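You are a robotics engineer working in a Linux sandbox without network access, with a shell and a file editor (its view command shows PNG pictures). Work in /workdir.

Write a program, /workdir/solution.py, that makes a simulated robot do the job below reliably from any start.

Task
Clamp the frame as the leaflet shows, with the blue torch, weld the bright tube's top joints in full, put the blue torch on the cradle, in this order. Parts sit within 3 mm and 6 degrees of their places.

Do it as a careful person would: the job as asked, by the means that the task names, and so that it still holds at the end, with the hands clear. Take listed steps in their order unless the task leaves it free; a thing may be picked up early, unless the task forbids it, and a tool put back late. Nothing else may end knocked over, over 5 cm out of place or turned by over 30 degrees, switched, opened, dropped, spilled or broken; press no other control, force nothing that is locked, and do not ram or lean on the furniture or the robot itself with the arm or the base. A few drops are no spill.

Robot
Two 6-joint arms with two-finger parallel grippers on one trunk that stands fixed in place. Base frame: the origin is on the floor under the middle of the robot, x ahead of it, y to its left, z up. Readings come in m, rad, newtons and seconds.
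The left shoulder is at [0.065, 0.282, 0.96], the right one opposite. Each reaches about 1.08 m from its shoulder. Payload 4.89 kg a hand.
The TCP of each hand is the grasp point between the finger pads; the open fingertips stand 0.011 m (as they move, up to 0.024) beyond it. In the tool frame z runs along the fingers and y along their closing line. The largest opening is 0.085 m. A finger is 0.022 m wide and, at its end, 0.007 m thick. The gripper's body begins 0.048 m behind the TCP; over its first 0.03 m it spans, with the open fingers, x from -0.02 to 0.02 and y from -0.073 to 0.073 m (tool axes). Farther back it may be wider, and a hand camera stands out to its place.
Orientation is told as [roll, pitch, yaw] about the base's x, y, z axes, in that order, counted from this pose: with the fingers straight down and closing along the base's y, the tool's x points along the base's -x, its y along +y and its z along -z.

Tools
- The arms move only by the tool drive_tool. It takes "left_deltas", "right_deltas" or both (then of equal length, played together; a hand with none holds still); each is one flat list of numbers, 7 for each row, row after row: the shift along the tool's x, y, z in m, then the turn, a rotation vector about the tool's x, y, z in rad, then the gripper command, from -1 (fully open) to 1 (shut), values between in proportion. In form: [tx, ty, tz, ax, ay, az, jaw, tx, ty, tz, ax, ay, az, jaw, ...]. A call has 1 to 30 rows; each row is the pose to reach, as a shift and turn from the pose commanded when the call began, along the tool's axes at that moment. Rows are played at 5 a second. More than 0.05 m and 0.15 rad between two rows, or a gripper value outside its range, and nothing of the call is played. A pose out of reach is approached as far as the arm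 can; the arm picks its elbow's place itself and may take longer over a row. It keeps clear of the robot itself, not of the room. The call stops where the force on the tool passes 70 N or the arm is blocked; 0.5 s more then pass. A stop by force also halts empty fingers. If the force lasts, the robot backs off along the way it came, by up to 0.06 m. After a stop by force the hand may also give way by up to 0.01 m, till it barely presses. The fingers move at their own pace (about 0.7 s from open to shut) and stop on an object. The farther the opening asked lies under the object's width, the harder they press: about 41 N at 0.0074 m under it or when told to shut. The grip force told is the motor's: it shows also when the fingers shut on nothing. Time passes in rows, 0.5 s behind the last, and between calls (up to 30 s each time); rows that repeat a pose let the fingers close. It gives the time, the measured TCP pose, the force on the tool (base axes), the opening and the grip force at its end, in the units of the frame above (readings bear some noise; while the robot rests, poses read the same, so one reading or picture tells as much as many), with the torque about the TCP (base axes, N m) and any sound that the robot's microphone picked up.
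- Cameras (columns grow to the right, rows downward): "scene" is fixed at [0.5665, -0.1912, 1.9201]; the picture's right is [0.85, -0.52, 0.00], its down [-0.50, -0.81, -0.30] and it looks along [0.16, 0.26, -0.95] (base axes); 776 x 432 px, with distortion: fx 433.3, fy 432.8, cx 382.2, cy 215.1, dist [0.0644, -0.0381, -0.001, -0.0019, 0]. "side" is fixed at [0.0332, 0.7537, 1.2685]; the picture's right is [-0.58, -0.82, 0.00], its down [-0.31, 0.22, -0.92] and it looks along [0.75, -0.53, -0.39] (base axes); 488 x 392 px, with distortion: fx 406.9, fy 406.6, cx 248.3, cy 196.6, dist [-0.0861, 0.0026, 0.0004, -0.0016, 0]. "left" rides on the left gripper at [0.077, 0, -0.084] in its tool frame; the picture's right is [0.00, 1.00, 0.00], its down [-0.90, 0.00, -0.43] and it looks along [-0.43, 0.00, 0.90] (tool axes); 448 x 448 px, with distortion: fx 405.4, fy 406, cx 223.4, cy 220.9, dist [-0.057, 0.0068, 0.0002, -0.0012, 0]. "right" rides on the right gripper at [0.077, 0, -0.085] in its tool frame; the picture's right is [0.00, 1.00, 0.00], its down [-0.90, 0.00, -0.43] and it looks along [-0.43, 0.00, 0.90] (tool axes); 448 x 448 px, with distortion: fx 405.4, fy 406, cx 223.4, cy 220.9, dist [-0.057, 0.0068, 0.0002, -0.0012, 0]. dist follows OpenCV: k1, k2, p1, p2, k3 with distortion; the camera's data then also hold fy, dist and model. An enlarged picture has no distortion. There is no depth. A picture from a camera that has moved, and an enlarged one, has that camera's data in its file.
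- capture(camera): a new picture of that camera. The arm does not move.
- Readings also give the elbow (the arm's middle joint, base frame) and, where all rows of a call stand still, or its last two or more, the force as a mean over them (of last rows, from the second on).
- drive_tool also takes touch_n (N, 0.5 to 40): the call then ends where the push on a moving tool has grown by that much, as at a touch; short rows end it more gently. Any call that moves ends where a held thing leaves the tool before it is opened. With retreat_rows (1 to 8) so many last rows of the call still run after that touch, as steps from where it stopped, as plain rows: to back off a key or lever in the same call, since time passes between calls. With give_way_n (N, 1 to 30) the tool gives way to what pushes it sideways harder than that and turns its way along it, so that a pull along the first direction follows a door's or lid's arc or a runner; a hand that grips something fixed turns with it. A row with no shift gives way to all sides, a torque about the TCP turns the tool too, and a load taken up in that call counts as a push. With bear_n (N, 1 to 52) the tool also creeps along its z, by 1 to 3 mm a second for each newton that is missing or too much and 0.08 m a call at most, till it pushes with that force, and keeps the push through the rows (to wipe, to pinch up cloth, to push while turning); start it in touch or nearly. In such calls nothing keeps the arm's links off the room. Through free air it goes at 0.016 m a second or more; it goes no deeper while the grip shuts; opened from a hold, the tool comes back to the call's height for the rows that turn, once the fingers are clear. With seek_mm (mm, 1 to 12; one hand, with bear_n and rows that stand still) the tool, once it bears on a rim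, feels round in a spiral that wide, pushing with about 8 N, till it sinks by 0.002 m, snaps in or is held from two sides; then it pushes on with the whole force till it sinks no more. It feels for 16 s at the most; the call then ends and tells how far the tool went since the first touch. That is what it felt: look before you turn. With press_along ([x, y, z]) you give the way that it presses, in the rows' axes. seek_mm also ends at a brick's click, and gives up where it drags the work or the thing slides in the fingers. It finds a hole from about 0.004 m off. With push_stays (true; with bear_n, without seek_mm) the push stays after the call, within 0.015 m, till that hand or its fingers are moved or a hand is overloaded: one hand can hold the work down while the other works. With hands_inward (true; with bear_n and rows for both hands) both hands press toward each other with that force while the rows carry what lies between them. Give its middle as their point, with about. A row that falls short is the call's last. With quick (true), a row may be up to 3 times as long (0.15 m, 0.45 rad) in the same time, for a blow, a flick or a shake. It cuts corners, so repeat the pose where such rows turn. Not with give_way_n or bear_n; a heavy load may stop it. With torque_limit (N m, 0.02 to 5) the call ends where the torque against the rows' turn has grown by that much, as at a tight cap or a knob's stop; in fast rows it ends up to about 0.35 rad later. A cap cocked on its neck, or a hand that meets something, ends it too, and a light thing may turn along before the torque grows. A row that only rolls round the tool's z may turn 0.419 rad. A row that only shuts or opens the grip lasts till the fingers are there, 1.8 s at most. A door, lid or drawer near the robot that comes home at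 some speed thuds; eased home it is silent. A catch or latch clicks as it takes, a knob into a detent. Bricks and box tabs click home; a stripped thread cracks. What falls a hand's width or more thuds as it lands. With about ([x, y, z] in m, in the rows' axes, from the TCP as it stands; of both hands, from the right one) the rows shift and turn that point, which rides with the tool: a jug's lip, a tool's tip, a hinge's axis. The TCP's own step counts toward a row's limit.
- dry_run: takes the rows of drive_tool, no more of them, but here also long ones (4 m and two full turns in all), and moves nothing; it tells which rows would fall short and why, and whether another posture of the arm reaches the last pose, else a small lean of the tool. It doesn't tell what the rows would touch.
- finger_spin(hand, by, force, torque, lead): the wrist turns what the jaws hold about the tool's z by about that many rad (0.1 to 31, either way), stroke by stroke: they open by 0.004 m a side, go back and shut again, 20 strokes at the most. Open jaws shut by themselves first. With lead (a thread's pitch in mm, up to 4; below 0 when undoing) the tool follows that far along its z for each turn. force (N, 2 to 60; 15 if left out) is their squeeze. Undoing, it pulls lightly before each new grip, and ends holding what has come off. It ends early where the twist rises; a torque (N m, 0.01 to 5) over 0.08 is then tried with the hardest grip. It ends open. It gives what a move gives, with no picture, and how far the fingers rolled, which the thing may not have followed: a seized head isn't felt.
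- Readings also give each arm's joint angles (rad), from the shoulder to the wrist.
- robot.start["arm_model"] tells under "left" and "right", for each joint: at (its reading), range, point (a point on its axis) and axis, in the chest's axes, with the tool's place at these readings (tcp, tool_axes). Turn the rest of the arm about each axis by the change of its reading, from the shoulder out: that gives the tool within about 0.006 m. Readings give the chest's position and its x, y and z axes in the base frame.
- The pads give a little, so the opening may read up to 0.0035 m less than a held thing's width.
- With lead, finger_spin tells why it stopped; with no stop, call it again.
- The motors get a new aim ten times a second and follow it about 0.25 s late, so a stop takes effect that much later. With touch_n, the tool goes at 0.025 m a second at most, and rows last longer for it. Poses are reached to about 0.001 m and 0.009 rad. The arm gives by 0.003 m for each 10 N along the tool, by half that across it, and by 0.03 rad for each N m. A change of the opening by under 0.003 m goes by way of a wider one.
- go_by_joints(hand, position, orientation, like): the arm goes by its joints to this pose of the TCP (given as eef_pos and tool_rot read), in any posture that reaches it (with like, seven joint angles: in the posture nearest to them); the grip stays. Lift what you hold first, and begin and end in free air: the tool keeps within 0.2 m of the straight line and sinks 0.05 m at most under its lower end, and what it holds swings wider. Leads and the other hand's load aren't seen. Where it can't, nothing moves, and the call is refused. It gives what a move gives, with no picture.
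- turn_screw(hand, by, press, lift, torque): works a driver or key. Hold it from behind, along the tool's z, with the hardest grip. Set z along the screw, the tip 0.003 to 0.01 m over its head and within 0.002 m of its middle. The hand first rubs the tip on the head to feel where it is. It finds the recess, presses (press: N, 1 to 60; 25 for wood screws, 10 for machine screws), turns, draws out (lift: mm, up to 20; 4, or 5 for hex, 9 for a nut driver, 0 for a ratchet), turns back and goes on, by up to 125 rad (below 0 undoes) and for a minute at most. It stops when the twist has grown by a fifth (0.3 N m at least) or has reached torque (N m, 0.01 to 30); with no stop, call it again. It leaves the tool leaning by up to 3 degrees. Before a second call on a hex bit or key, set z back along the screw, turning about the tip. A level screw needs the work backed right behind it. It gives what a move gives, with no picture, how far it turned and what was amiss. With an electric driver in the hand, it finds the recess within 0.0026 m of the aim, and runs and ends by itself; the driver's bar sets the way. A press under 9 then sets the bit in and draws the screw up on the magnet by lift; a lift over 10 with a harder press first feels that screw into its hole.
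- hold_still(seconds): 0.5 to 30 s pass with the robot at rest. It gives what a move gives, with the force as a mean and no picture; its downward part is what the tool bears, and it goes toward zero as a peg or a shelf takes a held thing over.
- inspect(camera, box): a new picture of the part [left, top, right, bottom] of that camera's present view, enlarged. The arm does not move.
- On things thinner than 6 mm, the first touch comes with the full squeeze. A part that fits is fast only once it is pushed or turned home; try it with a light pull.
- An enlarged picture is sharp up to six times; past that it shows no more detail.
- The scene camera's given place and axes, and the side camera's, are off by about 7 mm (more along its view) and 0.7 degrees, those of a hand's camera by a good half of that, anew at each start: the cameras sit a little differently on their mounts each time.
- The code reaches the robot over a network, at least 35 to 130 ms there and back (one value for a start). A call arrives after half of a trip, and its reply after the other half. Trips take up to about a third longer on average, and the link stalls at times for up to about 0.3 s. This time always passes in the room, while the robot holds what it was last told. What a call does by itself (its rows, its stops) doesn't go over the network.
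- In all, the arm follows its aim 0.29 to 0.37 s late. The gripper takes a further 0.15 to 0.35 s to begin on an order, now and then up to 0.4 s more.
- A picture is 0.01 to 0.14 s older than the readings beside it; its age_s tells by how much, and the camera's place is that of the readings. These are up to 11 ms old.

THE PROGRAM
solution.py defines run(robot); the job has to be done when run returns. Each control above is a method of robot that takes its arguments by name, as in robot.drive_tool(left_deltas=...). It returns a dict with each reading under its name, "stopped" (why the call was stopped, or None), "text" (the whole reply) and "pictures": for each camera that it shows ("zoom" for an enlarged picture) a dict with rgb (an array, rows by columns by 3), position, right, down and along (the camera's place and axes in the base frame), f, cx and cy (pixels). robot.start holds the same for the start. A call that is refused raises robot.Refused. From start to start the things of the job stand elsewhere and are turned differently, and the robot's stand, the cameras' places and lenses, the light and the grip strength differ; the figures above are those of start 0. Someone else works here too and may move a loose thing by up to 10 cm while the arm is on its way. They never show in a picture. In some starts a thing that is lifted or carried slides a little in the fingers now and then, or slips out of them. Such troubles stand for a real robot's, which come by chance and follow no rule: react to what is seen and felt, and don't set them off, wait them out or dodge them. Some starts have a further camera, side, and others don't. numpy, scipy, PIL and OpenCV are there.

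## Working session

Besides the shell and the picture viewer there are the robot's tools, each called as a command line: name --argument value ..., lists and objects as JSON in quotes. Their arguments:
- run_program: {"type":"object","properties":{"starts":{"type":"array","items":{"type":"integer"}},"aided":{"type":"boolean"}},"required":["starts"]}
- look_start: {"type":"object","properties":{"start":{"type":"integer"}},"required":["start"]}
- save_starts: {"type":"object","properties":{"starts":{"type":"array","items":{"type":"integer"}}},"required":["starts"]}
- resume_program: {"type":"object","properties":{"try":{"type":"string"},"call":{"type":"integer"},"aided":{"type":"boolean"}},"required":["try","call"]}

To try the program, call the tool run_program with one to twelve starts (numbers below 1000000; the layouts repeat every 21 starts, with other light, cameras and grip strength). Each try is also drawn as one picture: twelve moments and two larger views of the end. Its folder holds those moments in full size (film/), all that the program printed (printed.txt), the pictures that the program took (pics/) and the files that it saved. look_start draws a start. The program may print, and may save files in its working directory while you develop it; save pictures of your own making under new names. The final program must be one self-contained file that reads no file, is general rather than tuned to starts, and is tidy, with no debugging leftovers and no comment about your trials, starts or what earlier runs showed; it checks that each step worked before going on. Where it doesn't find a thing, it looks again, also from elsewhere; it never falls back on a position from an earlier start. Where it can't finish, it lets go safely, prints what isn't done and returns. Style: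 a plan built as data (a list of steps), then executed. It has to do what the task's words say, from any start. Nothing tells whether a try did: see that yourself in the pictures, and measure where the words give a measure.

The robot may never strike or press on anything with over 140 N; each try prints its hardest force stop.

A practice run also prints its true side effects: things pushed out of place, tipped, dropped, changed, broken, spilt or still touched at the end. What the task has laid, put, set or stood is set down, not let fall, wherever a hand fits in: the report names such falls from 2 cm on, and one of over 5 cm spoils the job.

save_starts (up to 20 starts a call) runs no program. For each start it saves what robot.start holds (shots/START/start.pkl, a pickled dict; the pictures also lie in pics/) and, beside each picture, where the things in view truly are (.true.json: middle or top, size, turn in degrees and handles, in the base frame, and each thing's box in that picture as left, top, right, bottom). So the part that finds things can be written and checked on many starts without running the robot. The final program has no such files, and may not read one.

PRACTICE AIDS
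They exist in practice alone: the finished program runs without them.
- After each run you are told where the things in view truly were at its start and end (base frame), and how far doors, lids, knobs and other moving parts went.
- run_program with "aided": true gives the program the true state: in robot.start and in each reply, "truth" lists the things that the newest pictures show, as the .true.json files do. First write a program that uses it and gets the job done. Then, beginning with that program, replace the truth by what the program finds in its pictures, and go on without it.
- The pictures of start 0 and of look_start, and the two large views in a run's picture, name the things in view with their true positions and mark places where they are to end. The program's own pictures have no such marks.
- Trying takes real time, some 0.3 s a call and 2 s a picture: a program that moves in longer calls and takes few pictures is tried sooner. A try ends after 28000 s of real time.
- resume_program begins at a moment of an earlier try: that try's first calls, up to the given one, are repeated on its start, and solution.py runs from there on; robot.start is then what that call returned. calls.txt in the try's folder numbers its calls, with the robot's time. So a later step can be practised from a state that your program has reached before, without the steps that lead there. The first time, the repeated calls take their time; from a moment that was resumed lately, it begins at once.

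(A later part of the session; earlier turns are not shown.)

```bash
cd /workdir; cat src/p1_geom.py src/p2_things.py
```

```text
"""Clamp an H frame in its fixture, weld the tube's top joints and put the torch back.

Lengths are in mm and angles in degrees. A pose is a 4 x 4 matrix in the robot's base frame unless
said otherwise. The bench frame has its origin in the middle of the fixture plate's top, x toward the
leaflet and y along the plate. A box is a pose whose columns are scaled to its half sizes.
"""
import itertools
from dataclasses import dataclass

import cv2
import numpy as np
from numpy.linalg import inv, norm
from scipy import ndimage
from scipy.optimize import least_squares
from scipy.spatial import ConvexHull
from scipy.spatial.transform import Rotation


class Setback(Exception):
    """An attempt at a step did not work."""


# ---------------------------------------------------------------------------------------- geometry

UP = np.array([0.0, 0.0, 1.0])
CORNERS = np.array(list(itertools.product((-1.0, 1.0), repeat=3)))
NEXT, LAST = [1, 2, 0], [2, 0, 1]


def cross(a, b):
    return a[..., NEXT] * b[..., LAST] - a[..., LAST] * b[..., NEXT]


def shift(x=0.0, y=0.0, z=0.0):
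    pose = np.eye(4)
    pose[:3, 3] = x, y, z
    return pose


def turn(axis, degrees):
    pose = np.eye(4)
    pose[:3, :3] = Rotation.from_euler(axis, degrees, degrees=True).as_matrix()
    return pose


def twist(six):
    """The poses of shifts and rotation vectors."""
    six = np.asarray(six, float)
    pose = np.zeros(six.shape[:-1] + (4, 4))
    pose[..., :3, :3] = Rotation.from_rotvec(six[..., 3:], degrees=True).as_matrix()
    pose[..., :3, 3], pose[..., 3, 3] = six[..., :3], 1
    return pose


def untwist(pose):
    return np.r_[pose[:3, 3], Rotation.from_matrix(pose[:3, :3]).as_rotvec(degrees=True)]


def apart(a, b):
    """Distance and angle between two poses."""
    six = untwist(inv(a) @ b)
    return norm(six[:3]), norm(six[3:])


def unit(vectors):
    return vectors / np.maximum(norm(vectors, axis=-1, keepdims=True), 1e-9)


def frame(origin, z, x):
    """Poses with the given z axis and their x axis as near to x as can be."""
    origin, z, x = np.broadcast_arrays(origin, unit(np.asarray(z, float)), np.asarray(x, float))
    y = unit(cross(z, x))
    pose = np.zeros(origin.shape[:-1] + (4, 4))
    pose[..., :3, :] = np.stack([cross(y, z), y, z, origin], axis=-1)
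    pose[..., 3, 3] = 1
    return pose


def apply(pose, points):
    return np.asarray(points, float) @ pose[:3, :3].T + pose[:3, 3]


def straight(start, goal, step, angle=7.0):
    """Evenly spaced poses after start, up to goal."""
    six = untwist(inv(start) @ goal)
    count = int(np.ceil(max(norm(six[:3]) / step, norm(six[3:]) / angle, 1)))
    return [start @ twist(six * k / count) for k in range(1, count + 1)]


def box(x0, x1, y0, y1, z0, z1):
    centre = shift((x0 + x1) / 2, (y0 + y1) / 2, (z0 + z1) / 2)
    return centre @ np.diag([abs(x1 - x0) / 2, abs(y1 - y0) / 2, abs(z1 - z0) / 2, 1])


def rod(start, end, radius, extra=0.0):
    """Square boxes from start to end, reaching past both by extra."""
    start, end = np.asarray(start, float), np.asarray(end, float)
    boxes = frame((start + end) / 2, end - start, np.array([0.001, 0.002, 1.0]))
    boxes[..., :3, :2] *= radius
    boxes[..., :3, 2] *= norm(end - start, axis=-1, keepdims=True) / 2 + extra
    return boxes


def grown(boxes, margin):
    boxes = boxes.copy()
    boxes[..., :3, :3] *= 1 + margin / norm(boxes[..., :3, :3], axis=-2, keepdims=True)
    return boxes


def separation(a, b):
    """The widest gap between pairs of boxes along any separating axis; below zero where they overlap."""
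    half_a, half_b = norm(a[:, :3, :3], axis=1), norm(b[:, :3, :3], axis=1)
    axes_a = (a[:, :3, :3] / half_a[:, None]).transpose(0, 2, 1)
    turned = axes_a @ (b[:, :3, :3] / half_b[:, None])
    between, size = axes_a @ (b[:, :3, 3:] - a[:, :3, 3:]), np.abs(turned)
    half_a, half_b = half_a[:, :, None], half_b[:, None]
    faces_a = np.abs(between) - half_a - (size * half_b).sum(2, keepdims=True)
    faces_b = np.abs((turned * between).sum(1, keepdims=True)) - half_b - (size * half_a).sum(1, keepdims=True)
    edges = (np.abs(between[:, LAST] * turned[:, NEXT] - between[:, NEXT] * turned[:, LAST])
             - half_a[:, NEXT] * size[:, LAST] - half_a[:, LAST] * size[:, NEXT]
             - half_b[..., NEXT] * size[..., LAST] - half_b[..., LAST] * size[..., NEXT])
    edges = np.where(size < 0.9999, edges / np.sqrt(np.maximum(1 - size ** 2, 1e-6)), -np.inf)
    return np.maximum(np.maximum(faces_a, faces_b), edges).max((1, 2))


def clearance(moving, fixed, enough=16.0):
    """For each set of moving boxes, its least separation from the fixed ones, up to enough."""
    centres, spans = moving[..., :3, 3], np.abs(moving[..., :3, :3]).sum(-1) + enough
    places, sizes = fixed[:, :3, 3], np.abs(fixed[:, :3, :3]).sum(-1)
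    low, high = (centres - spans).min(1, keepdims=True), (centres + spans).max(1, keepdims=True)
    sets, others = np.nonzero(((low < places + sizes) & (high > places - sizes)).all(-1))
    pairs, members = np.nonzero((np.abs(centres[sets] - places[others, None]) < spans[sets] + sizes[others, None]).all(-1))
    least = np.full(len(moving), float(enough))
    np.minimum.at(least, sets[pairs], separation(moving[sets[pairs], members], fixed[others[pairs]]))
    return least


def inside(points, boxes):
    """For each box, which of the points lie in it."""
    local = inv(boxes)
    return np.abs(points @ local[:, :3, :3].transpose(0, 2, 1) + local[:, None, :3, 3]).max(-1) < 1


def hidden(eye, points, boxes):
    """Which points have one of the boxes between them and the eye."""
    local = inv(boxes)
    origin = (local[:, :3, :3] @ eye + local[:, :3, 3])[:, None]
    rays = (points - eye) @ local[:, :3, :3].transpose(0, 2, 1) + 1e-12
    low, high = (-1 - origin) / rays, (1 - origin) / rays
    enter, leave = np.minimum(low, high).max(-1), np.maximum(low, high).min(-1)
    return ((enter < leave) & (enter < 1) & (leave > 0)).any(0)


class Shape:
    """A body made of convex pieces, with points along its edges for fitting it to pictures."""

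    def __init__(self, pieces, colour, spacing=1.5):
        self.pieces = [np.asarray(piece, float) for piece in pieces]
        self.colour = colour
        self.corners = np.concatenate(self.pieces)
        self.middle = (self.corners.min(0) + self.corners.max(0)) / 2
        self.radius = norm(self.corners - self.middle, axis=1).max()
        hulls = [ConvexHull(piece) for piece in self.pieces]
        self.planes = [np.unique(hull.equations.round(6), axis=0) for hull in hulls]
        edges = [edge for hull in hulls for edge in self._edges(hull)]
        samples = []
        for start, end, one, other in edges:
            runs = int(np.ceil(norm(end - start) / (spacing * RUN)))
            for run in ((np.arange(runs * RUN) + 0.5) / (runs * RUN)).reshape(runs, RUN):
                points, along = start + run[:, None] * (end - start), unit(end - start)
                if not self._seamless(points.mean(0), along, one):
                    samples.append((points, along, one, other, norm(end - start) / runs))
        self.runs, self.along, self.one, self.other, self.lengths = map(np.array, zip(*samples))

    @staticmethod
    def _edges(hull):
        for face, neighbours in enumerate(hull.neighbors):
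            for neighbour in neighbours[neighbours > face]:
                one, other = hull.equations[[face, neighbour], :3]
                if one @ other < 0.999:
                    ends = np.intersect1d(hull.simplices[face], hull.simplices[neighbour])
                    yield *hull.points[ends], one, other

    def _seamless(self, point, along, normal):
        """Whether an edge is buried in the body or lies flush in a face."""
        angles = np.radians(np.arange(5, 360, 10))[:, None]
        ring = point + 0.2 * (np.cos(angles) * normal + np.sin(angles) * cross(along, normal))
        inside = np.any([(ring @ p[:, :3].T + p[:, 3] < 0).all(1) for p in self.planes], axis=0).sum()
        return inside == len(ring) or abs(inside - len(ring) / 2) <= 1

    def _met(self, eye, points, until):
        """Whether the rays from the eye to the points meet the body before that share of the way."""
        met = np.zeros(len(points), bool)
        for planes in self.planes:
            slope = (points - eye) @ planes[:, :3].T + 1e-12
            reach = -(planes[:, :3] @ eye + planes[:, 3]) / slope
            enter = np.where(slope < 0, reach, -np.inf).max(1)
            met |= enter < np.minimum(np.where(slope > 0, reach, np.inf).min(1), until)
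        return met

    def visible(self, eye):
        """The runs of edge points seen from the eye, their outward ways and which are on the outline."""
        middles = self.runs.mean(1)
        sight = unit(eye - middles)
        one, other = (self.one * sight).sum(1) > 0, (self.other * sight).sum(1) > 0
        sharp = (self.one * self.other).sum(1) < 0.9 - 0.3 * (len(self.pieces) == 1)
        keep = np.nonzero((one != other) | (one & other & sharp))[0]
        keep = keep[~self._met(eye, middles[keep] + 0.6 * sight[keep], 1)]
        outward = unit(cross(self.along[keep], sight[keep]))
        outward *= np.sign((outward * (self.one + self.other)[keep]).sum(1, keepdims=True) + 1e-9)
        return keep, outward, ~self._met(eye, middles[keep] + 0.4 * outward, np.inf)


RUN = 5  # edge points that are matched together


def prism(axis, start, end, section):
    """Corners of a section drawn along an axis; the section gives the other two axes in order."""
    return np.array([np.insert(np.array(corner, float), axis, at) for at in (start, end) for corner in section])


def rounded(width, height, radius, facets=3):
    """Corners of a centred rectangle with round corners."""
    return [(sx * (width / 2 - radius + radius * np.cos(a)), sy * (height / 2 - radius + radius * np.sin(a)))
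            for sx in (-1, 1) for sy in (-1, 1) for a in np.linspace(0, np.pi / 2, facets + 1)]


def cone(start, end, first, last, sides=12):
    """Corners of a round piece that tapers from one radius to another."""
    axes = frame(np.zeros(3), np.subtract(end, start), np.array([0.3, 1.0, 0.2]))
    angles = np.linspace(0, 2 * np.pi, sides, endpoint=False)[:, None]
    ring = np.cos(angles) * axes[:3, 0] + np.sin(angles) * axes[:3, 1]
    return np.concatenate([start + first * ring, end + last * ring])


# ------------------------------------------------------------------------------------------ things

HANDS = ("left", "right")
SIDE = {"left": 1, "right": -1}
OTHER = {"left": "right", "right": "left"}
FULL_OPENING = 85.0


def fingertip(opening):
    """How far the fingertips stand beyond the TCP."""
    return np.sqrt(57 ** 2 - (opening / 2 - 6) ** 2) - 31.5


def hand_boxes(narrow, wide=None):
    """The room that a hand takes while its fingers go between two openings; the fingers come first."""
    wide = narrow if wide is None else wide
    tip, back, inner, outer = fingertip(narrow), fingertip(wide), narrow / 2, wide / 2
    fingers = [box(-half, half, side * inner, side * (outer + thick), back - top, tip - bottom)
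               for half, thick, top, bottom in ((11, 7, 38, 0), (11, 13, 40, 5.5), (15, 34, 60, 36))
               for side in (-1, 1)]
    body = [box(-20, 20, -43, 43, -100, -40), box(-17, 17, -outer - 36, outer + 36, -62, back - 56),
            box(-20, 20, -73, 73, -98, -56), box(-42, 42, -28, 28, -200, -97), box(-28, 28, -42, 42, -200, -97),
            box(-60, -30, -20, 20, -126, -79), box(59, 101, -19, 19, -119, -77), box(30, 80, -19, 19, -130, -97),
            box(-48, 48, -48, 48, -295, -190)]
    return np.array(fingers + body)


HAND_BOXES = len(hand_boxes(0))


class Kind:
    """A sort of loose part: its looks, its room, the ways to hold it and the ways it lies."""

    def __init__(self, name, shape, boxes, grasps, rests, symmetries, entry):
        self.name, self.shape, self.boxes = name, shape, np.array(boxes)
        self.rests, self.symmetries = rests, symmetries
        self.entry = entry      # a height over its place at which it is still clear of the fixture
        self.outer = box(*np.c_[shape.corners.min(0), shape.corners.max(0)].ravel())
        self.ranges = 170 + 1.2 * shape.radius + np.array([0, 50, 120])     # good distances for a camera
        grasps = [(pose, width, cost) for pose, width, cost in grasps
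                  if clearance((pose @ hand_boxes(width + 4))[None], self.boxes)[0] > 1.2]
        self.grasps, self.widths, self.costs = map(np.array, zip(*grasps))


def pinches(width, centre, closing, depths, cost):
    """Grasps from all round the closing axis, with the fingertips some way past a centre."""
    return [(shift(*centre) @ closing @ turn("y", lean) @ turn("z", flip) @ shift(z=depth - fingertip(width)),
             width, cost + 0.12 * (depths[0] - depth))
            for lean in range(0, 360, 10) for flip in (0, 180) for depth in depths]


def make_nest():
    """The nest's origin is between its pins under its floor, with x toward its closed end."""
    wall = [(13.1, 6), (18.1, 6), (18.1, 20), (15.8, 20), (13.1, 16)]
    pieces = [prism(2, 0, 6, list(itertools.product((-19.8, 25.7), (-18.1, 18.1)))),
              prism(0, -19.8, 25.7, wall), prism(0, -19.8, 25.7, [(-y, z) for y, z in wall]),
              prism(1, -13.1, 13.1, [(y + 7.6, z) for y, z in wall])]
    boxes = [box(-19.8, 25.7, -18.1, 18.1, 0, 6), box(20.7, 25.7, -18.1, 18.1, 0, 20), box(-17.4, 17.4, -4.9, 4.9, -11, 0)]
    boxes += [box(-19.8, 25.7, side * 13.1, side * 18.1, 0, 20) for side in (-1, 1)]
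    across, lengthwise = np.eye(4), turn("z", 90)
    grasps = pinches(45.5, (3, 0, 7), lengthwise, (9, 5.5), 3.0)
    for x, cost in ((3, 0), (-7, 0.7), (13, 0.7), (-14, 2.5), (20, 2.5)):
        grasps += pinches(36.2, (x, 0, 10), across, (7, 4, 1, -2), cost)
    for side in (-1, 1):
        grasps += pinches(5.0, (0, side * 15.6, 15), across, (6.5, 4.5, 2.5), 3.0)
        grasps += pinches(20.0, (3, side * 11, 10), turn("x", 90), (4, 1), 1.5)
    rests = [shift(z=11), shift(z=25.7) @ turn("y", 90)] + [shift(z=18.1) @ turn("x", a) for a in (90, -90)]
    return Kind("nest", Shape(pieces, "yellow"), boxes, grasps, rests, [np.eye(4)], 15)


def make_bar(name, length, entry):
    """A square tube with its origin in its middle and x along it."""
    offsets = [x for x in (0, 12, 22, 32, 48, 64, 80) if x < length / 2 - 12]
    grasps = [grasp for x in offsets + [-x for x in offsets[1:]]
              for grasp in pinches(25.0, (x, 0, 0), np.eye(4), (7, 4, 1, -2), (x / 30) ** 2) if grasp[0][2, 2] < 0]
    symmetries = [turn("z", yaw) @ turn("x", roll) for yaw in (0, 180) for roll in (0, 90, 180, 270)]
    return Kind(name, Shape([prism(0, -length / 2, length / 2, rounded(25, 25, 2.5))], None, 2.0),
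                [box(-length / 2, length / 2, -12.5, 12.5, -12.5, 12.5)], grasps,
                [shift(z=12.5)], symmetries, entry)


NEST, BEAM, TUBE = make_nest(), make_bar("beam", 190, 18), make_bar("tube", 123, 27)
NEST_PINS = [cone((x, 0, 0), (x, 0, -11), 4.9, 4.9) for x in (-12.5, 12.5)]

# The fixture and its surroundings, in the bench frame.
TABLE_Z, TABLE_FRONT = -32.0, -225.0
HOLES = np.array([(x, y, 0) for x in (-87.5, -62.5, 62.5, 87.5) for y in (-75, -25, 25, 75)], float)
TUBE_X, TOP_FACE_Z = 25.0, 31.0
TABLE = box(TABLE_FRONT, 600, -750, 750, -80, TABLE_Z)
PLATE = box(-112, 112, -170, 170, TABLE_Z, 0)
RACK = box(-191, -147, -175, 175, TABLE_Z, -20)
EARTH_LEAD = [(142, -115, 2), (190, -115, -22), (245, -190, -26), (265, -260, -26), (330, -295, 0)]
FITTINGS = np.array(
    [box(x - 7, x + 7, y - 7, y + 7, 0, 6) for x in (-91, 91) for y in (-147, 147)]
    + [box(TUBE_X - 18, TUBE_X + 18, y - 6, y + 6, 0, 20) for y in (-40, 40)]
    + [box(92, 144, -127, -103, -2, 10)] + [rod(a, b, 8) for a, b in zip(EARTH_LEAD, EARTH_LEAD[1:])])
BACKDROP = np.array([box(280, 500, -240, 60, TABLE_Z, 200), box(290, 600, -490, -240, TABLE_Z, 260)])
LEAFLET_WIDTH = 420.0
LEAFLET = np.array([turn("y", 27) @ box(-6, 200, -LEAFLET_WIDTH / 2 - 30, LEAFLET_WIDTH / 2 + 30, -5, 340)])
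TORCH_LEAD = np.array([box(55, 130, -700, -500, TABLE_Z, 75), box(130, 360, -720, -370, TABLE_Z, 40)])

# A toggle clamp. A lever's frame has its origin in the pivot and z along the handle.
CLAMP_X, LEVER_OPEN, LEVER_SHUT = -28.0, 62.0, 2.0      # the lever's lean from upright
LEVER = Shape([prism(2, 62, 118, rounded(13, 19, 6))], "red")


def lever_pose(side, lean):
    return shift(CLAMP_X, side * 149, 27) @ turn("z", 90 - 90 * side) @ turn("x", -lean)


def clamp_boxes(side, lean):
    """Boxes of a clamp in the bench frame; the lever's handle comes last."""
    mount = shift(CLAMP_X) @ turn("z", 90 - 90 * side)
    lowered = 80 * (LEVER_OPEN - lean) / (LEVER_OPEN - LEVER_SHUT)
    arm = mount @ shift(0, 127, 53) @ turn("x", 10 + lowered)
    return np.array([mount @ box(-22, 22, 113, 164, 0, 10), mount @ box(-14, 14, 117, 161, 0, 35),
                     mount @ box(-12, 12, 117, 137, 35, 63), arm @ box(-9, 9, -8, 8, 0, 70),
                     arm @ box(-8, 8, -24, 26, 44, 60), lever_pose(side, lean) @ box(-13, 13, -20, 9, 0, 62),
                     lever_pose(side, lean) @ box(-7, 7, -10, 10, 62, 119)])


# The torch. Its frame lies on the handle's axis, with x toward the nozzle and z toward the trigger.
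CRADLE_PLACE = shift(80, -370, 58) @ turn("z", 90)      # the torch at rest, in the bench frame
CRADLE = np.array([box(-106, 65, -30, 30, -90, -84)]
                  + [box(x - 6, x + 6, -half, half, low, high) for x in (39, -80)
                     for half, low, high in ((24, -84, -17), (31, -17, 12))])
TORCH_BOXES = np.array([box(-102, 56, -17, 17, -17, 17), box(12, 45, -8, 8, 17, 28), box(-137, -102, -11, 11, -11, 11),
                        box(56, 102, -7, 7, -7, 7), rod((100, 0, 0), (152, 0, -69), 9)])
```

```bash
cd /workdir; cat src/p3_plan.py
```

```text
# ---------------------------------------------------------------------------------------- planning

REACH, ROLL_LIMIT, MAX_LEAN = 810.0, 172.0, 62.0


class Posture:
    """Where an arm's joints stand for tool poses, with the elbow up."""

    def __init__(self, hand, shoulder, tools):
        self.side, self.shoulder, self.fingers = SIDE[hand], shoulder, tools[..., :3, 2]
        self.wrist = tools[..., :3, 3] - 242 * self.fingers
        out = self.wrist - shoulder
        offset = np.arcsin(134 / np.maximum(norm(out[..., :2], axis=-1), 135))
        heading = np.arctan2(out[..., 1], out[..., 0]) + self.side * offset
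        self.across = np.stack([-np.sin(heading), np.cos(heading), 0 * heading], axis=-1)
        self.neutral = unit(cross(self.across, self.fingers))
        self.knuckle = self.wrist + 100 * self.neutral
        self.forearm_end = self.knuckle + self.side * 134 * self.across
        self.stretch = norm(self.forearm_end - shoulder, axis=-1)
        self.roll = np.degrees(np.arctan2(-(self.neutral * tools[..., :3, 1]).sum(-1),
                                          (self.neutral * tools[..., :3, 0]).sum(-1)))

    def possible(self, spare=0.0):
        folded = self.side * (self.fingers * self.across).sum(-1)
        return ((self.stretch < REACH - spare) & (self.stretch > 280) & (np.abs(self.roll) < ROLL_LIMIT - spare / 2)
                & (folded > -0.93) & (folded < 0.79 - spare / 500))

    def boxes(self):
        length = np.minimum(self.stretch, 816)[..., None]
        way = unit(self.forearm_end - self.shoulder)
        along = (425 ** 2 - 392 ** 2 + length ** 2) / (2 * length)
        elbow = self.shoulder + along * way + np.sqrt(425 ** 2 - along ** 2) * cross(way, self.across)
        inner = -self.side * 138 * self.across
        return np.stack([rod(self.shoulder + inner, elbow + inner, 60, 60), rod(elbow, self.forearm_end, 50, 50),
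                         rod(self.forearm_end, self.knuckle, 45, 45), rod(self.knuckle, self.wrist, 45, 45)], axis=-3)


@dataclass(eq=False)
class Part:
    kind: Kind
    pose: np.ndarray
    doubt: float = 0.0

    @property
    def centre(self):
        return apply(self.pose, self.kind.shape.middle)

    def boxes(self):
        return self.pose @ grown(self.kind.boxes, self.doubt)

    def corners(self):
        return apply(self.pose @ grown(self.kind.outer, -2), CORNERS)


@dataclass
class Transfer:
    """One hand's way of taking a part from where it lies to a target."""
    cost: float
    hand: str
    grasp: np.ndarray
    width: float
    opening: float
    lying: np.ndarray
    source: np.ndarray
    target: np.ndarray
    final: bool = True


class Cell:
    """What is known of the work place, and the planning of moves in it."""

    def __init__(self, shoulders):
        self.shoulders = shoulders
        self.bench = np.eye(4)
        self.leaflet = np.zeros((0, 4, 4))
        self.levers = {1: LEVER_OPEN, -1: LEVER_OPEN}
        self.loose, self.fitted = [], []
        self.cradle = self.torch = None

    def posture(self, hand, tools):
        return Posture(hand, self.shoulders[hand], np.asarray(tools))

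    def clamps(self):
        return self.bench @ np.concatenate([clamp_boxes(side, lean) for side, lean in self.levers.items()])

    def obstacles(self, but=None):
        boxes = [self.bench @ np.array([TABLE, PLATE, RACK, *FITTINGS, *BACKDROP, *TORCH_LEAD]), self.clamps(),
                 self.leaflet, self.cradle @ CRADLE]
        if self.torch is not None:
            boxes.append(self.torch @ TORCH_BOXES)
        return np.concatenate(boxes + [part.boxes() for part in self.loose + self.fitted if part is not but])

    def room(self, hand, tools, boxes, obstacles, spare=0.0):
        """Clearance of boxes that ride on the tool, and of the arm; minus infinity where out of reach."""
        tools = np.asarray(tools)
        room = np.full(len(tools), -np.inf)
        reached = self.posture(hand, tools).possible(spare)
        if reached.any():
            room[reached] = np.minimum(clearance(tools[reached, None] @ boxes, obstacles),
                                       clearance(self.posture(hand, tools[reached]).boxes(), obstacles))
        return room

    # Free moves. A state is a position, the fingers' direction and the wrist's roll.

    def state(self, hand, tool):
        return np.r_[tool[:3, 3], tool[:3, 2], self.posture(hand, tool).roll]

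    def tools_at(self, hand, states):
        places, fingers, roll = states[..., :3], unit(states[..., 3:6]), np.radians(states[..., 6:])
        neutral = self.posture(hand, frame(places, fingers, (1, 0.01, 0.02))).neutral
        return frame(places, fingers, np.cos(roll) * neutral + np.sin(roll) * cross(fingers, neutral))

    def pulled_in(self, hand, states):
        """The states, moved toward the shoulder till they are within reach."""
        states = states.copy()
        for _ in range(2):
            beyond = np.maximum(self.posture(hand, self.tools_at(hand, states)).stretch - REACH + 5, 0)
            states[..., :2] += 1.1 * beyond[..., None] * unit(self.shoulders[hand][:2] - states[..., :2])
        return states

    def leg(self, hand, start, end, step):
        """Tool poses after one state, up to another, at most a step and a matching turn apart."""
        probes = self.tools_at(hand, np.linspace(start, end, 13))
        turning = 12 * np.degrees(norm(np.diff(probes[:, :3, :3], axis=0), axis=(1, 2)).max() / np.sqrt(2))
        count = int(np.ceil(max(norm(end[:3] - start[:3]), 6 * turning, 1) / step))
        return self.tools_at(hand, np.linspace(start, end, count + 1)[1:])

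    def route(self, hand, start, goal, boxes, obstacles, load=None):
        """States along a free way between two tool poses, or None. A load is kept low and over the table."""
        first, last = self.state(hand, start), self.state(hand, goal)
        ends = self.room(hand, [start, goal], boxes, obstacles, -5)
        if ends[1] < 0:
            return None
        swerves = [(0, 0)] + [(r * np.cos(a), r * np.sin(a)) for r in (70, 150) for a in np.arange(8) * np.pi / 4]
        ways = [np.linspace(first, last, 5)]
        for rise, swerve, bend in itertools.product((0, 30, 60, 100, 150, 220), swerves, (0.5, 0.0, 1.0)):
            way = np.array([first, first, first + bend * (last - first), last, last])
            way[2, :2] = (first + last)[:2] / 2 + swerve
            way[1:4, 2] = max(first[2], last[2]) + rise
            ways.append(way)
        ways = np.array(ways)
        ways[1:, 1:4] = self.pulled_in(hand, ways[1:, 1:4])
        effort = norm(np.diff(ways[..., :3], axis=1), axis=2).sum(1) + (load is not None) * 2 * ways[..., 2].max(1)
        ways = ways[np.argsort(effort.round(), kind="stable")]

        def free(tools, margin):
            flat = tools.reshape(-1, 4, 4)
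            good = self.room(hand, flat, boxes, obstacles, -5) >= np.min(
                [np.minimum(max(room, 1) - 1.5 + np.maximum(norm(flat[:, :3, 3] - end[:3], axis=1) - 40, 0) / 4, margin)
                 for room, end in zip(ends, (first, last))], axis=0)
            if load is not None:
                depth = (inv(self.bench) @ np.array([start, *flat]) @ load)[:, 0, 3]
                good &= depth[1:] > min(TABLE_FRONT + 30, depth[0] - 2)
            return good.reshape(tools.shape[:-2])

        for margin, some in itertools.product((12, 4), np.split(ways, [4, 24, 64, 128, 216])):
            for leg, share in itertools.product((3, 0, 1, 2), ((1.0, 0.5), (0.25, 0.75))):
                probes = some[:, leg, None] + np.array(share)[:, None] * np.diff(some, axis=1)[:, leg, None]
                some = some[free(self.tools_at(hand, probes), margin).all(1)] if len(some) else some
            for way in some:
                bends = norm(np.diff(way, 2, axis=0), axis=1) > 1e-6
                way = way[np.r_[True, bends & (norm(np.diff(way[:-1], axis=0), axis=1) > 1e-6), True]]
                if all(free(self.leg(hand, a, b, 14), margin).all() for a, b in zip(way, way[1:])):
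                    return way
        return None

    def way_out(self, hand, tool, boxes, obstacles, or_stay=False):
        """Tool poses that lead in straight lines to a place with room around and above it, or None."""
        back = -tool[:3, 2]
        ways = [[0 * UP]] * or_stay + [[length * way] for length in (45, 80, 130) for way in (UP, back, unit(back + UP))]
        for length, angle in itertools.product((45, 90, 140), np.radians(np.arange(0, 360, 30))):
            aside = length * np.array([np.cos(angle), np.sin(angle), 0])
            ways += [[aside, aside + 45 * UP], [aside]]
        needed = min(4, self.room(hand, [tool], boxes, obstacles, -5)[0] - 0.3)
        ends = np.array([shift(*way[-1]) @ tool for way in ways])
        rooms = self.room(hand, ends, boxes, obstacles)
        for wanted in (12, 6):
            for way, end in itertools.compress(zip(ways, ends), rooms > wanted):
                stops = [tool] + [shift(*offset) @ tool for offset in way if offset.any()]
                poses = [pose for a, b in zip(stops, stops[1:]) for pose in straight(a, b, 6)]
                state = self.state(hand, end)
                column = self.leg(hand, state, self.pulled_in(hand, state + (0, 0, 150, 0, 0, 0, 0)), 14)
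                if (self.room(hand, [end, *poses], boxes, obstacles, -5).min() >= needed
                        and self.room(hand, column, boxes, obstacles, -5).min() > wanted - 1):
                    return stops[1:]
        return None

    # Grasps.

    def ease(self, hand, tools):
        """The cost of tool poses by lean and stretch; infinite where they, or a place above, are out of reach."""
        lean = np.degrees(np.arccos(np.clip(-tools[..., 2, 2], -1, 1)))
        above = self.posture(hand, shift(z=HOVER) @ tools)
        reached = above.possible(4) & self.posture(hand, tools).possible(4) & (lean <= MAX_LEAN)
        return np.where(reached, (lean / 40) ** 2 + np.maximum(above.stretch - REACH + 45, 0) / 50, np.inf)

    def grasp_costs(self, hand, part, pose, plays, among=True):
        """For each of the kind's grasps with the part at a pose: its cost, and the opening that has room."""
        kind, obstacles = part.kind, self.obstacles(but=part)
        tools = pose @ kind.grasps
        ease = np.where(among, self.ease(hand, tools), np.inf)
        costs, openings = np.full(len(tools), np.inf), np.zeros(len(tools))
        for width, (rank, play) in itertools.product(np.unique(kind.widths), enumerate(plays)):
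            tried = np.nonzero((kind.widths == width) & (ease + 0.8 * rank < costs))[0]
            wide = width + min(play, width + 5)
            room = self.room(hand, tools[tried], hand_boxes(width, wide), obstacles)
            total = np.where(room > 1.2, ease[tried] + 0.3 * np.maximum(4 - room, 0) + 0.8 * rank, np.inf)
            openings[tried] = np.where(total < costs[tried], wide, openings[tried])
            costs[tried] = np.minimum(total, costs[tried])
        return costs, openings

    def stances(self, part, pose, skewed):
        """The part's pose as the pads will leave it, with a cost: as it lies, or rocked about its length."""
        if not skewed:
            return [(pose, 0.0)]
        pivot = shift(*part.kind.shape.middle)
        return [(shift(z=2) @ pose @ pivot @ turn("x", angle) @ inv(pivot), 2 + abs(angle) / 15)
                for angle in (-30, -22, -12, 12, 22, 30)]

    def transfers(self, part, pose, targets, skewed):
        """All ways to take a part from a pose to one of the targets, the best first."""
        kind, found = part.kind, []
        for hand, target in itertools.product(HANDS, targets):
            place = self.grasp_costs(hand, part, target, [RELEASE_PLAY])[0]
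            for source, extra in self.stances(part, pose, skewed):
                pick, openings = self.grasp_costs(hand, part, source, PICK_PLAYS[:1 if skewed else 3], np.isfinite(place))
                rolls = self.posture(hand, np.array([source, target])[:, None] @ kind.grasps).roll
                costs = kind.costs + extra + pick + place + np.abs(rolls[1] - rolls[0]) / 400
                found += [Transfer(costs[k], hand, kind.grasps[k], kind.widths[k], openings[k], pose, source, target)
                          for k in np.nonzero(np.isfinite(costs))[0]]
        return sorted(found, key=lambda transfer: transfer.cost)

    def pick_ways(self, part, transfer):
        """The way in to a grasp and the way out with the part, or None."""
        obstacles, tool = self.obstacles(but=part), transfer.source @ transfer.grasp
        held = np.concatenate([hand_boxes(transfer.width), inv(transfer.grasp) @ part.kind.boxes])
        around = np.concatenate([obstacles, transfer.lying @ part.kind.boxes])
        lifted = shift(z=FIRST_LIFT) @ tool
        if (self.room(transfer.hand, [lifted], held, obstacles)[0] < 0.5
                or self.room(transfer.hand, [tool], hand_boxes(transfer.opening), around)[0] < 1):
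            return None
        way_in = self.way_out(transfer.hand, tool, hand_boxes(transfer.opening), around)
        way_out = way_in and self.way_out(transfer.hand, lifted, held, obstacles)
        return way_out and (way_in[::-1], [lifted] + way_out)

    def place_way(self, hand, tool, held, obstacles, least):
        """The way in to the hover over a place where a held part is to be put, or None."""
        above = shift(z=HOVER) @ tool
        fingers = self.room(hand, straight(above, tool, 6), held[:HAND_BOXES], obstacles, -3).min()
        if fingers < least or self.room(hand, [above], held, obstacles, -3)[0] < least:
            return None
        way = self.way_out(hand, above, held, obstacles, or_stay=True)
        return None if way is None else way[::-1] + [above]

    def feasible(self, part, transfer):
        hand, obstacles, tool = transfer.hand, self.obstacles(but=part), transfer.target @ transfer.grasp
        held = np.concatenate([hand_boxes(transfer.width), inv(transfer.grasp) @ part.kind.boxes])
        way_in = self.place_way(hand, tool, held, obstacles, 1.2)
        ways = way_in and self.pick_ways(part, transfer)
        return bool(ways) and self.route(hand, ways[1][-1], way_in[0], held, obstacles, inv(transfer.grasp)) is not None

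    def best_transfer(self, part, pose, targets, skewed=False):
        """The cheapest transfer that has free ways; close kin of one that hasn't are passed over."""
        failed = []
        for transfer in self.transfers(part, pose, targets, skewed):
            tools = np.array([transfer.source, transfer.target]) @ transfer.grasp
            if any(hand == transfer.hand and np.abs(tools - other)[:, :3, :3].max() < 0.1
                   and np.abs(tools - other).max() < 7 for hand, other in failed):
                continue
            if self.feasible(part, transfer):
                return transfer
            failed.append((transfer.hand, tools))
            if len(failed) == 10:
                break
        return None

    def resting_places(self, part, rest):
        """Free poses on the table or amid the plate in which a part can be put down, and the room around them."""
        spots = [(-14, 0, 0)] + [(x, y, TABLE_Z) for x in range(-150, 101, 50) for y in range(-480, 521, 40)]
        poses = np.array([shift(*spot) @ turn("z", yaw) @ rest for spot in spots for yaw in range(0, 360, 30)])
        boxes = poses[:, None] @ part.kind.outer[None]
        front = (boxes[:, :, 0, 3] - np.abs(boxes[:, :, 0, :3]).sum(-1)).min(1)
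        others = self.obstacles(but=part)[2:]
        overhead = np.concatenate([shift(z=height) @ boxes for height in (70, 110)], axis=1)
        room = np.minimum(clearance(self.bench @ boxes, others, 45), clearance(self.bench @ overhead, others, 80) - 35)
        room = np.where(poses[:, 2, 3] > 0, room, np.minimum(room, clearance(boxes, PLATE[None], 45)))
        keep = (room > 12) & (front > TABLE_FRONT + 30)
        return self.bench @ poses[keep], room[keep]

    def least_costs(self, part, places, ends, plays):
        """For each place a low estimate of the cost of a transfer between it and one of the ends."""
        kind, least = part.kind, np.full(len(places), np.inf)
        for hand, (end, extra) in itertools.product(HANDS, ends):
            costs = kind.costs + extra + self.grasp_costs(hand, part, end, plays)[0]
            grasps = np.argsort(costs)[:min(100, np.isfinite(costs).sum())]
            if len(grasps):
                eases = self.ease(hand, places[:, None] @ kind.grasps[grasps])
                least = np.minimum(least, (costs[grasps] + eases).min(1))
        return least

    def effort(self, part, goal):
        """A rough cost of taking a part to a goal, by which parts of a kind are ranked; one that lies on it comes first."""
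        distance = norm(part.pose[:3, 3] - goal[:3, 3])
        goals = np.array([goal @ symmetry for symmetry in part.kind.symmetries])
        direct = self.least_costs(part, goals, [(part.pose @ s, 0) for s in part.kind.symmetries if (part.pose @ s)[2, 2] > 0.7], PICK_PLAYS)
        return 0 if distance < part.kind.shape.radius + 20 else min(direct.min(), 8) + distance / 200

    def next_transfer(self, part, pose, goal):
        """The best move of a part: to its goal, or else to a place from which it gets there more easily."""
        pose = max((pose @ s for s in part.kind.symmetries), key=lambda option: option[2, 2])
        goals = [goal @ s for s in part.kind.symmetries if s[2, 2] > 0.9]
        best = self.best_transfer(part, pose, goals)
        limit = best.cost - REGRASP_COST if best else np.inf
        for (rank, rest), skewed in itertools.product(enumerate(part.kind.rests), (False, True)):
            if limit < 0.5 + 3 * skewed or (rank and best):
                continue
            places, room = self.resting_places(part, rest)
            costs = self.least_costs(part, places, self.stances(part, pose, skewed), PICK_PLAYS[:1 if skewed else 3])
            if rank == 0:
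                costs += self.least_costs(part, places, [(end, 0) for end in goals], [RELEASE_PLAY])
            detour = norm(places[:, :3, 3] - pose[:3, 3], axis=1) + norm(places[:, :3, 3] - goal[:3, 3], axis=1)
            order = np.argsort(costs + detour / 300 - room / 45)
            for place in places[order[costs[order] < limit][:16:2]]:
                step = self.best_transfer(part, pose, [place], skewed)
                onward = step and rank == 0 and self.best_transfer(part, place, goals)
                if (onward and step.cost + onward.cost < limit) or (step and rank):
                    best, step.final = step, False
                    limit = step.cost + (onward.cost if onward else 0)
                    break
        return best

    def shove(self, part, goal):
        """For a part that no grasp fits: a hand and its tool poses for pushing it to where one does."""
        pose = max((part.pose @ s for s in part.kind.symmetries), key=lambda option: option[2, 2])
        obstacles, boxes = self.obstacles(but=part), pose @ part.kind.outer[None]
        for distance, axis, sign in itertools.product((30, 60, 90, 120), (0, 1, 2), (1, -1)):
            edge = sign * boxes[0, :3, axis]
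            if abs(unit(edge)[2]) > 0.7:
                continue
            way = unit(edge * (1, 1, 0))
            track = np.array([shift(*way * along) @ shift(z=1.5) for along in np.linspace(6, distance, 8)])
            middle = apply(inv(self.bench), part.centre + distance * way)
            if clearance(track[:, None] @ boxes, obstacles[1:]).min() < 1 or middle[0] < TABLE_FRONT + 45:
                continue
            behind = boxes[0, :3, 3] - edge - 24 * way
            for hand, lean, flip in itertools.product(HANDS, (0, 12, -12, 25, -25, 40), (1, -1)):
                fingers = np.sin(np.radians(lean)) * way - np.cos(np.radians(lean)) * UP
                start = frame(behind, fingers, flip * way) @ shift(z=-fingertip(0))
                end = shift(*(distance + 13) * way) @ start
                if self.room(hand, [start] + straight(start, end, 6), hand_boxes(0), obstacles).min() < 1.5:
                    continue
                way_in = self.way_out(hand, start, hand_boxes(0), np.concatenate([obstacles, boxes]))
                if not way_in:
                    continue
                if self.next_transfer(part, shift(*distance * way) @ pose, goal):
                    return hand, way_in[::-1] + [start], end
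                break
        return None

    def viewpoints(self, hand, mount, points, distances, boxes, obstacles, blockers):
        """Tool poses from which the hand's camera has the points in its middle, and a cost for each."""
        target = points.mean(0)
        cameras = np.tile(OUTLOOKS @ mount, (len(distances), 1, 1))
        tools, ranges = np.tile(OUTLOOKS, (len(distances), 1, 1)), np.repeat(distances, len(OUTLOOKS))
        tools[:, :3, 3] = target - ranges[:, None] * cameras[:, :3, 2] - cameras[:, :3, 3]
        free = self.room(hand, tools, boxes, obstacles, 8) > 15
        tools, ranges = tools[free], ranges[free]
        covered = np.array([hidden(eye, points, blockers).mean() for eye in (tools @ mount)[:, :3, 3]])
        return tools, 8 * covered + 2 * (1 + tools[:, 2, 2]) + (self.posture(hand, tools).roll / 200) ** 2 + ranges / 150


OUTLOOKS = np.array([turn("z", toward) @ turn("y", lean) @ turn("z", yaw - toward) @ turn("x", 180)
                     for lean, toward in [(0, 0), *itertools.product((15, 30, 45, 60), range(0, 360, 30))]
                     for yaw in range(0, 360, 30)])
PICK_PLAYS, RELEASE_PLAY = (16.0, 9.0, 6.0), 6.0      # by how much the fingers stand wider than a part
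FIRST_LIFT, HOVER, REGRASP_COST = 16.0, 32.0, 2.5
```

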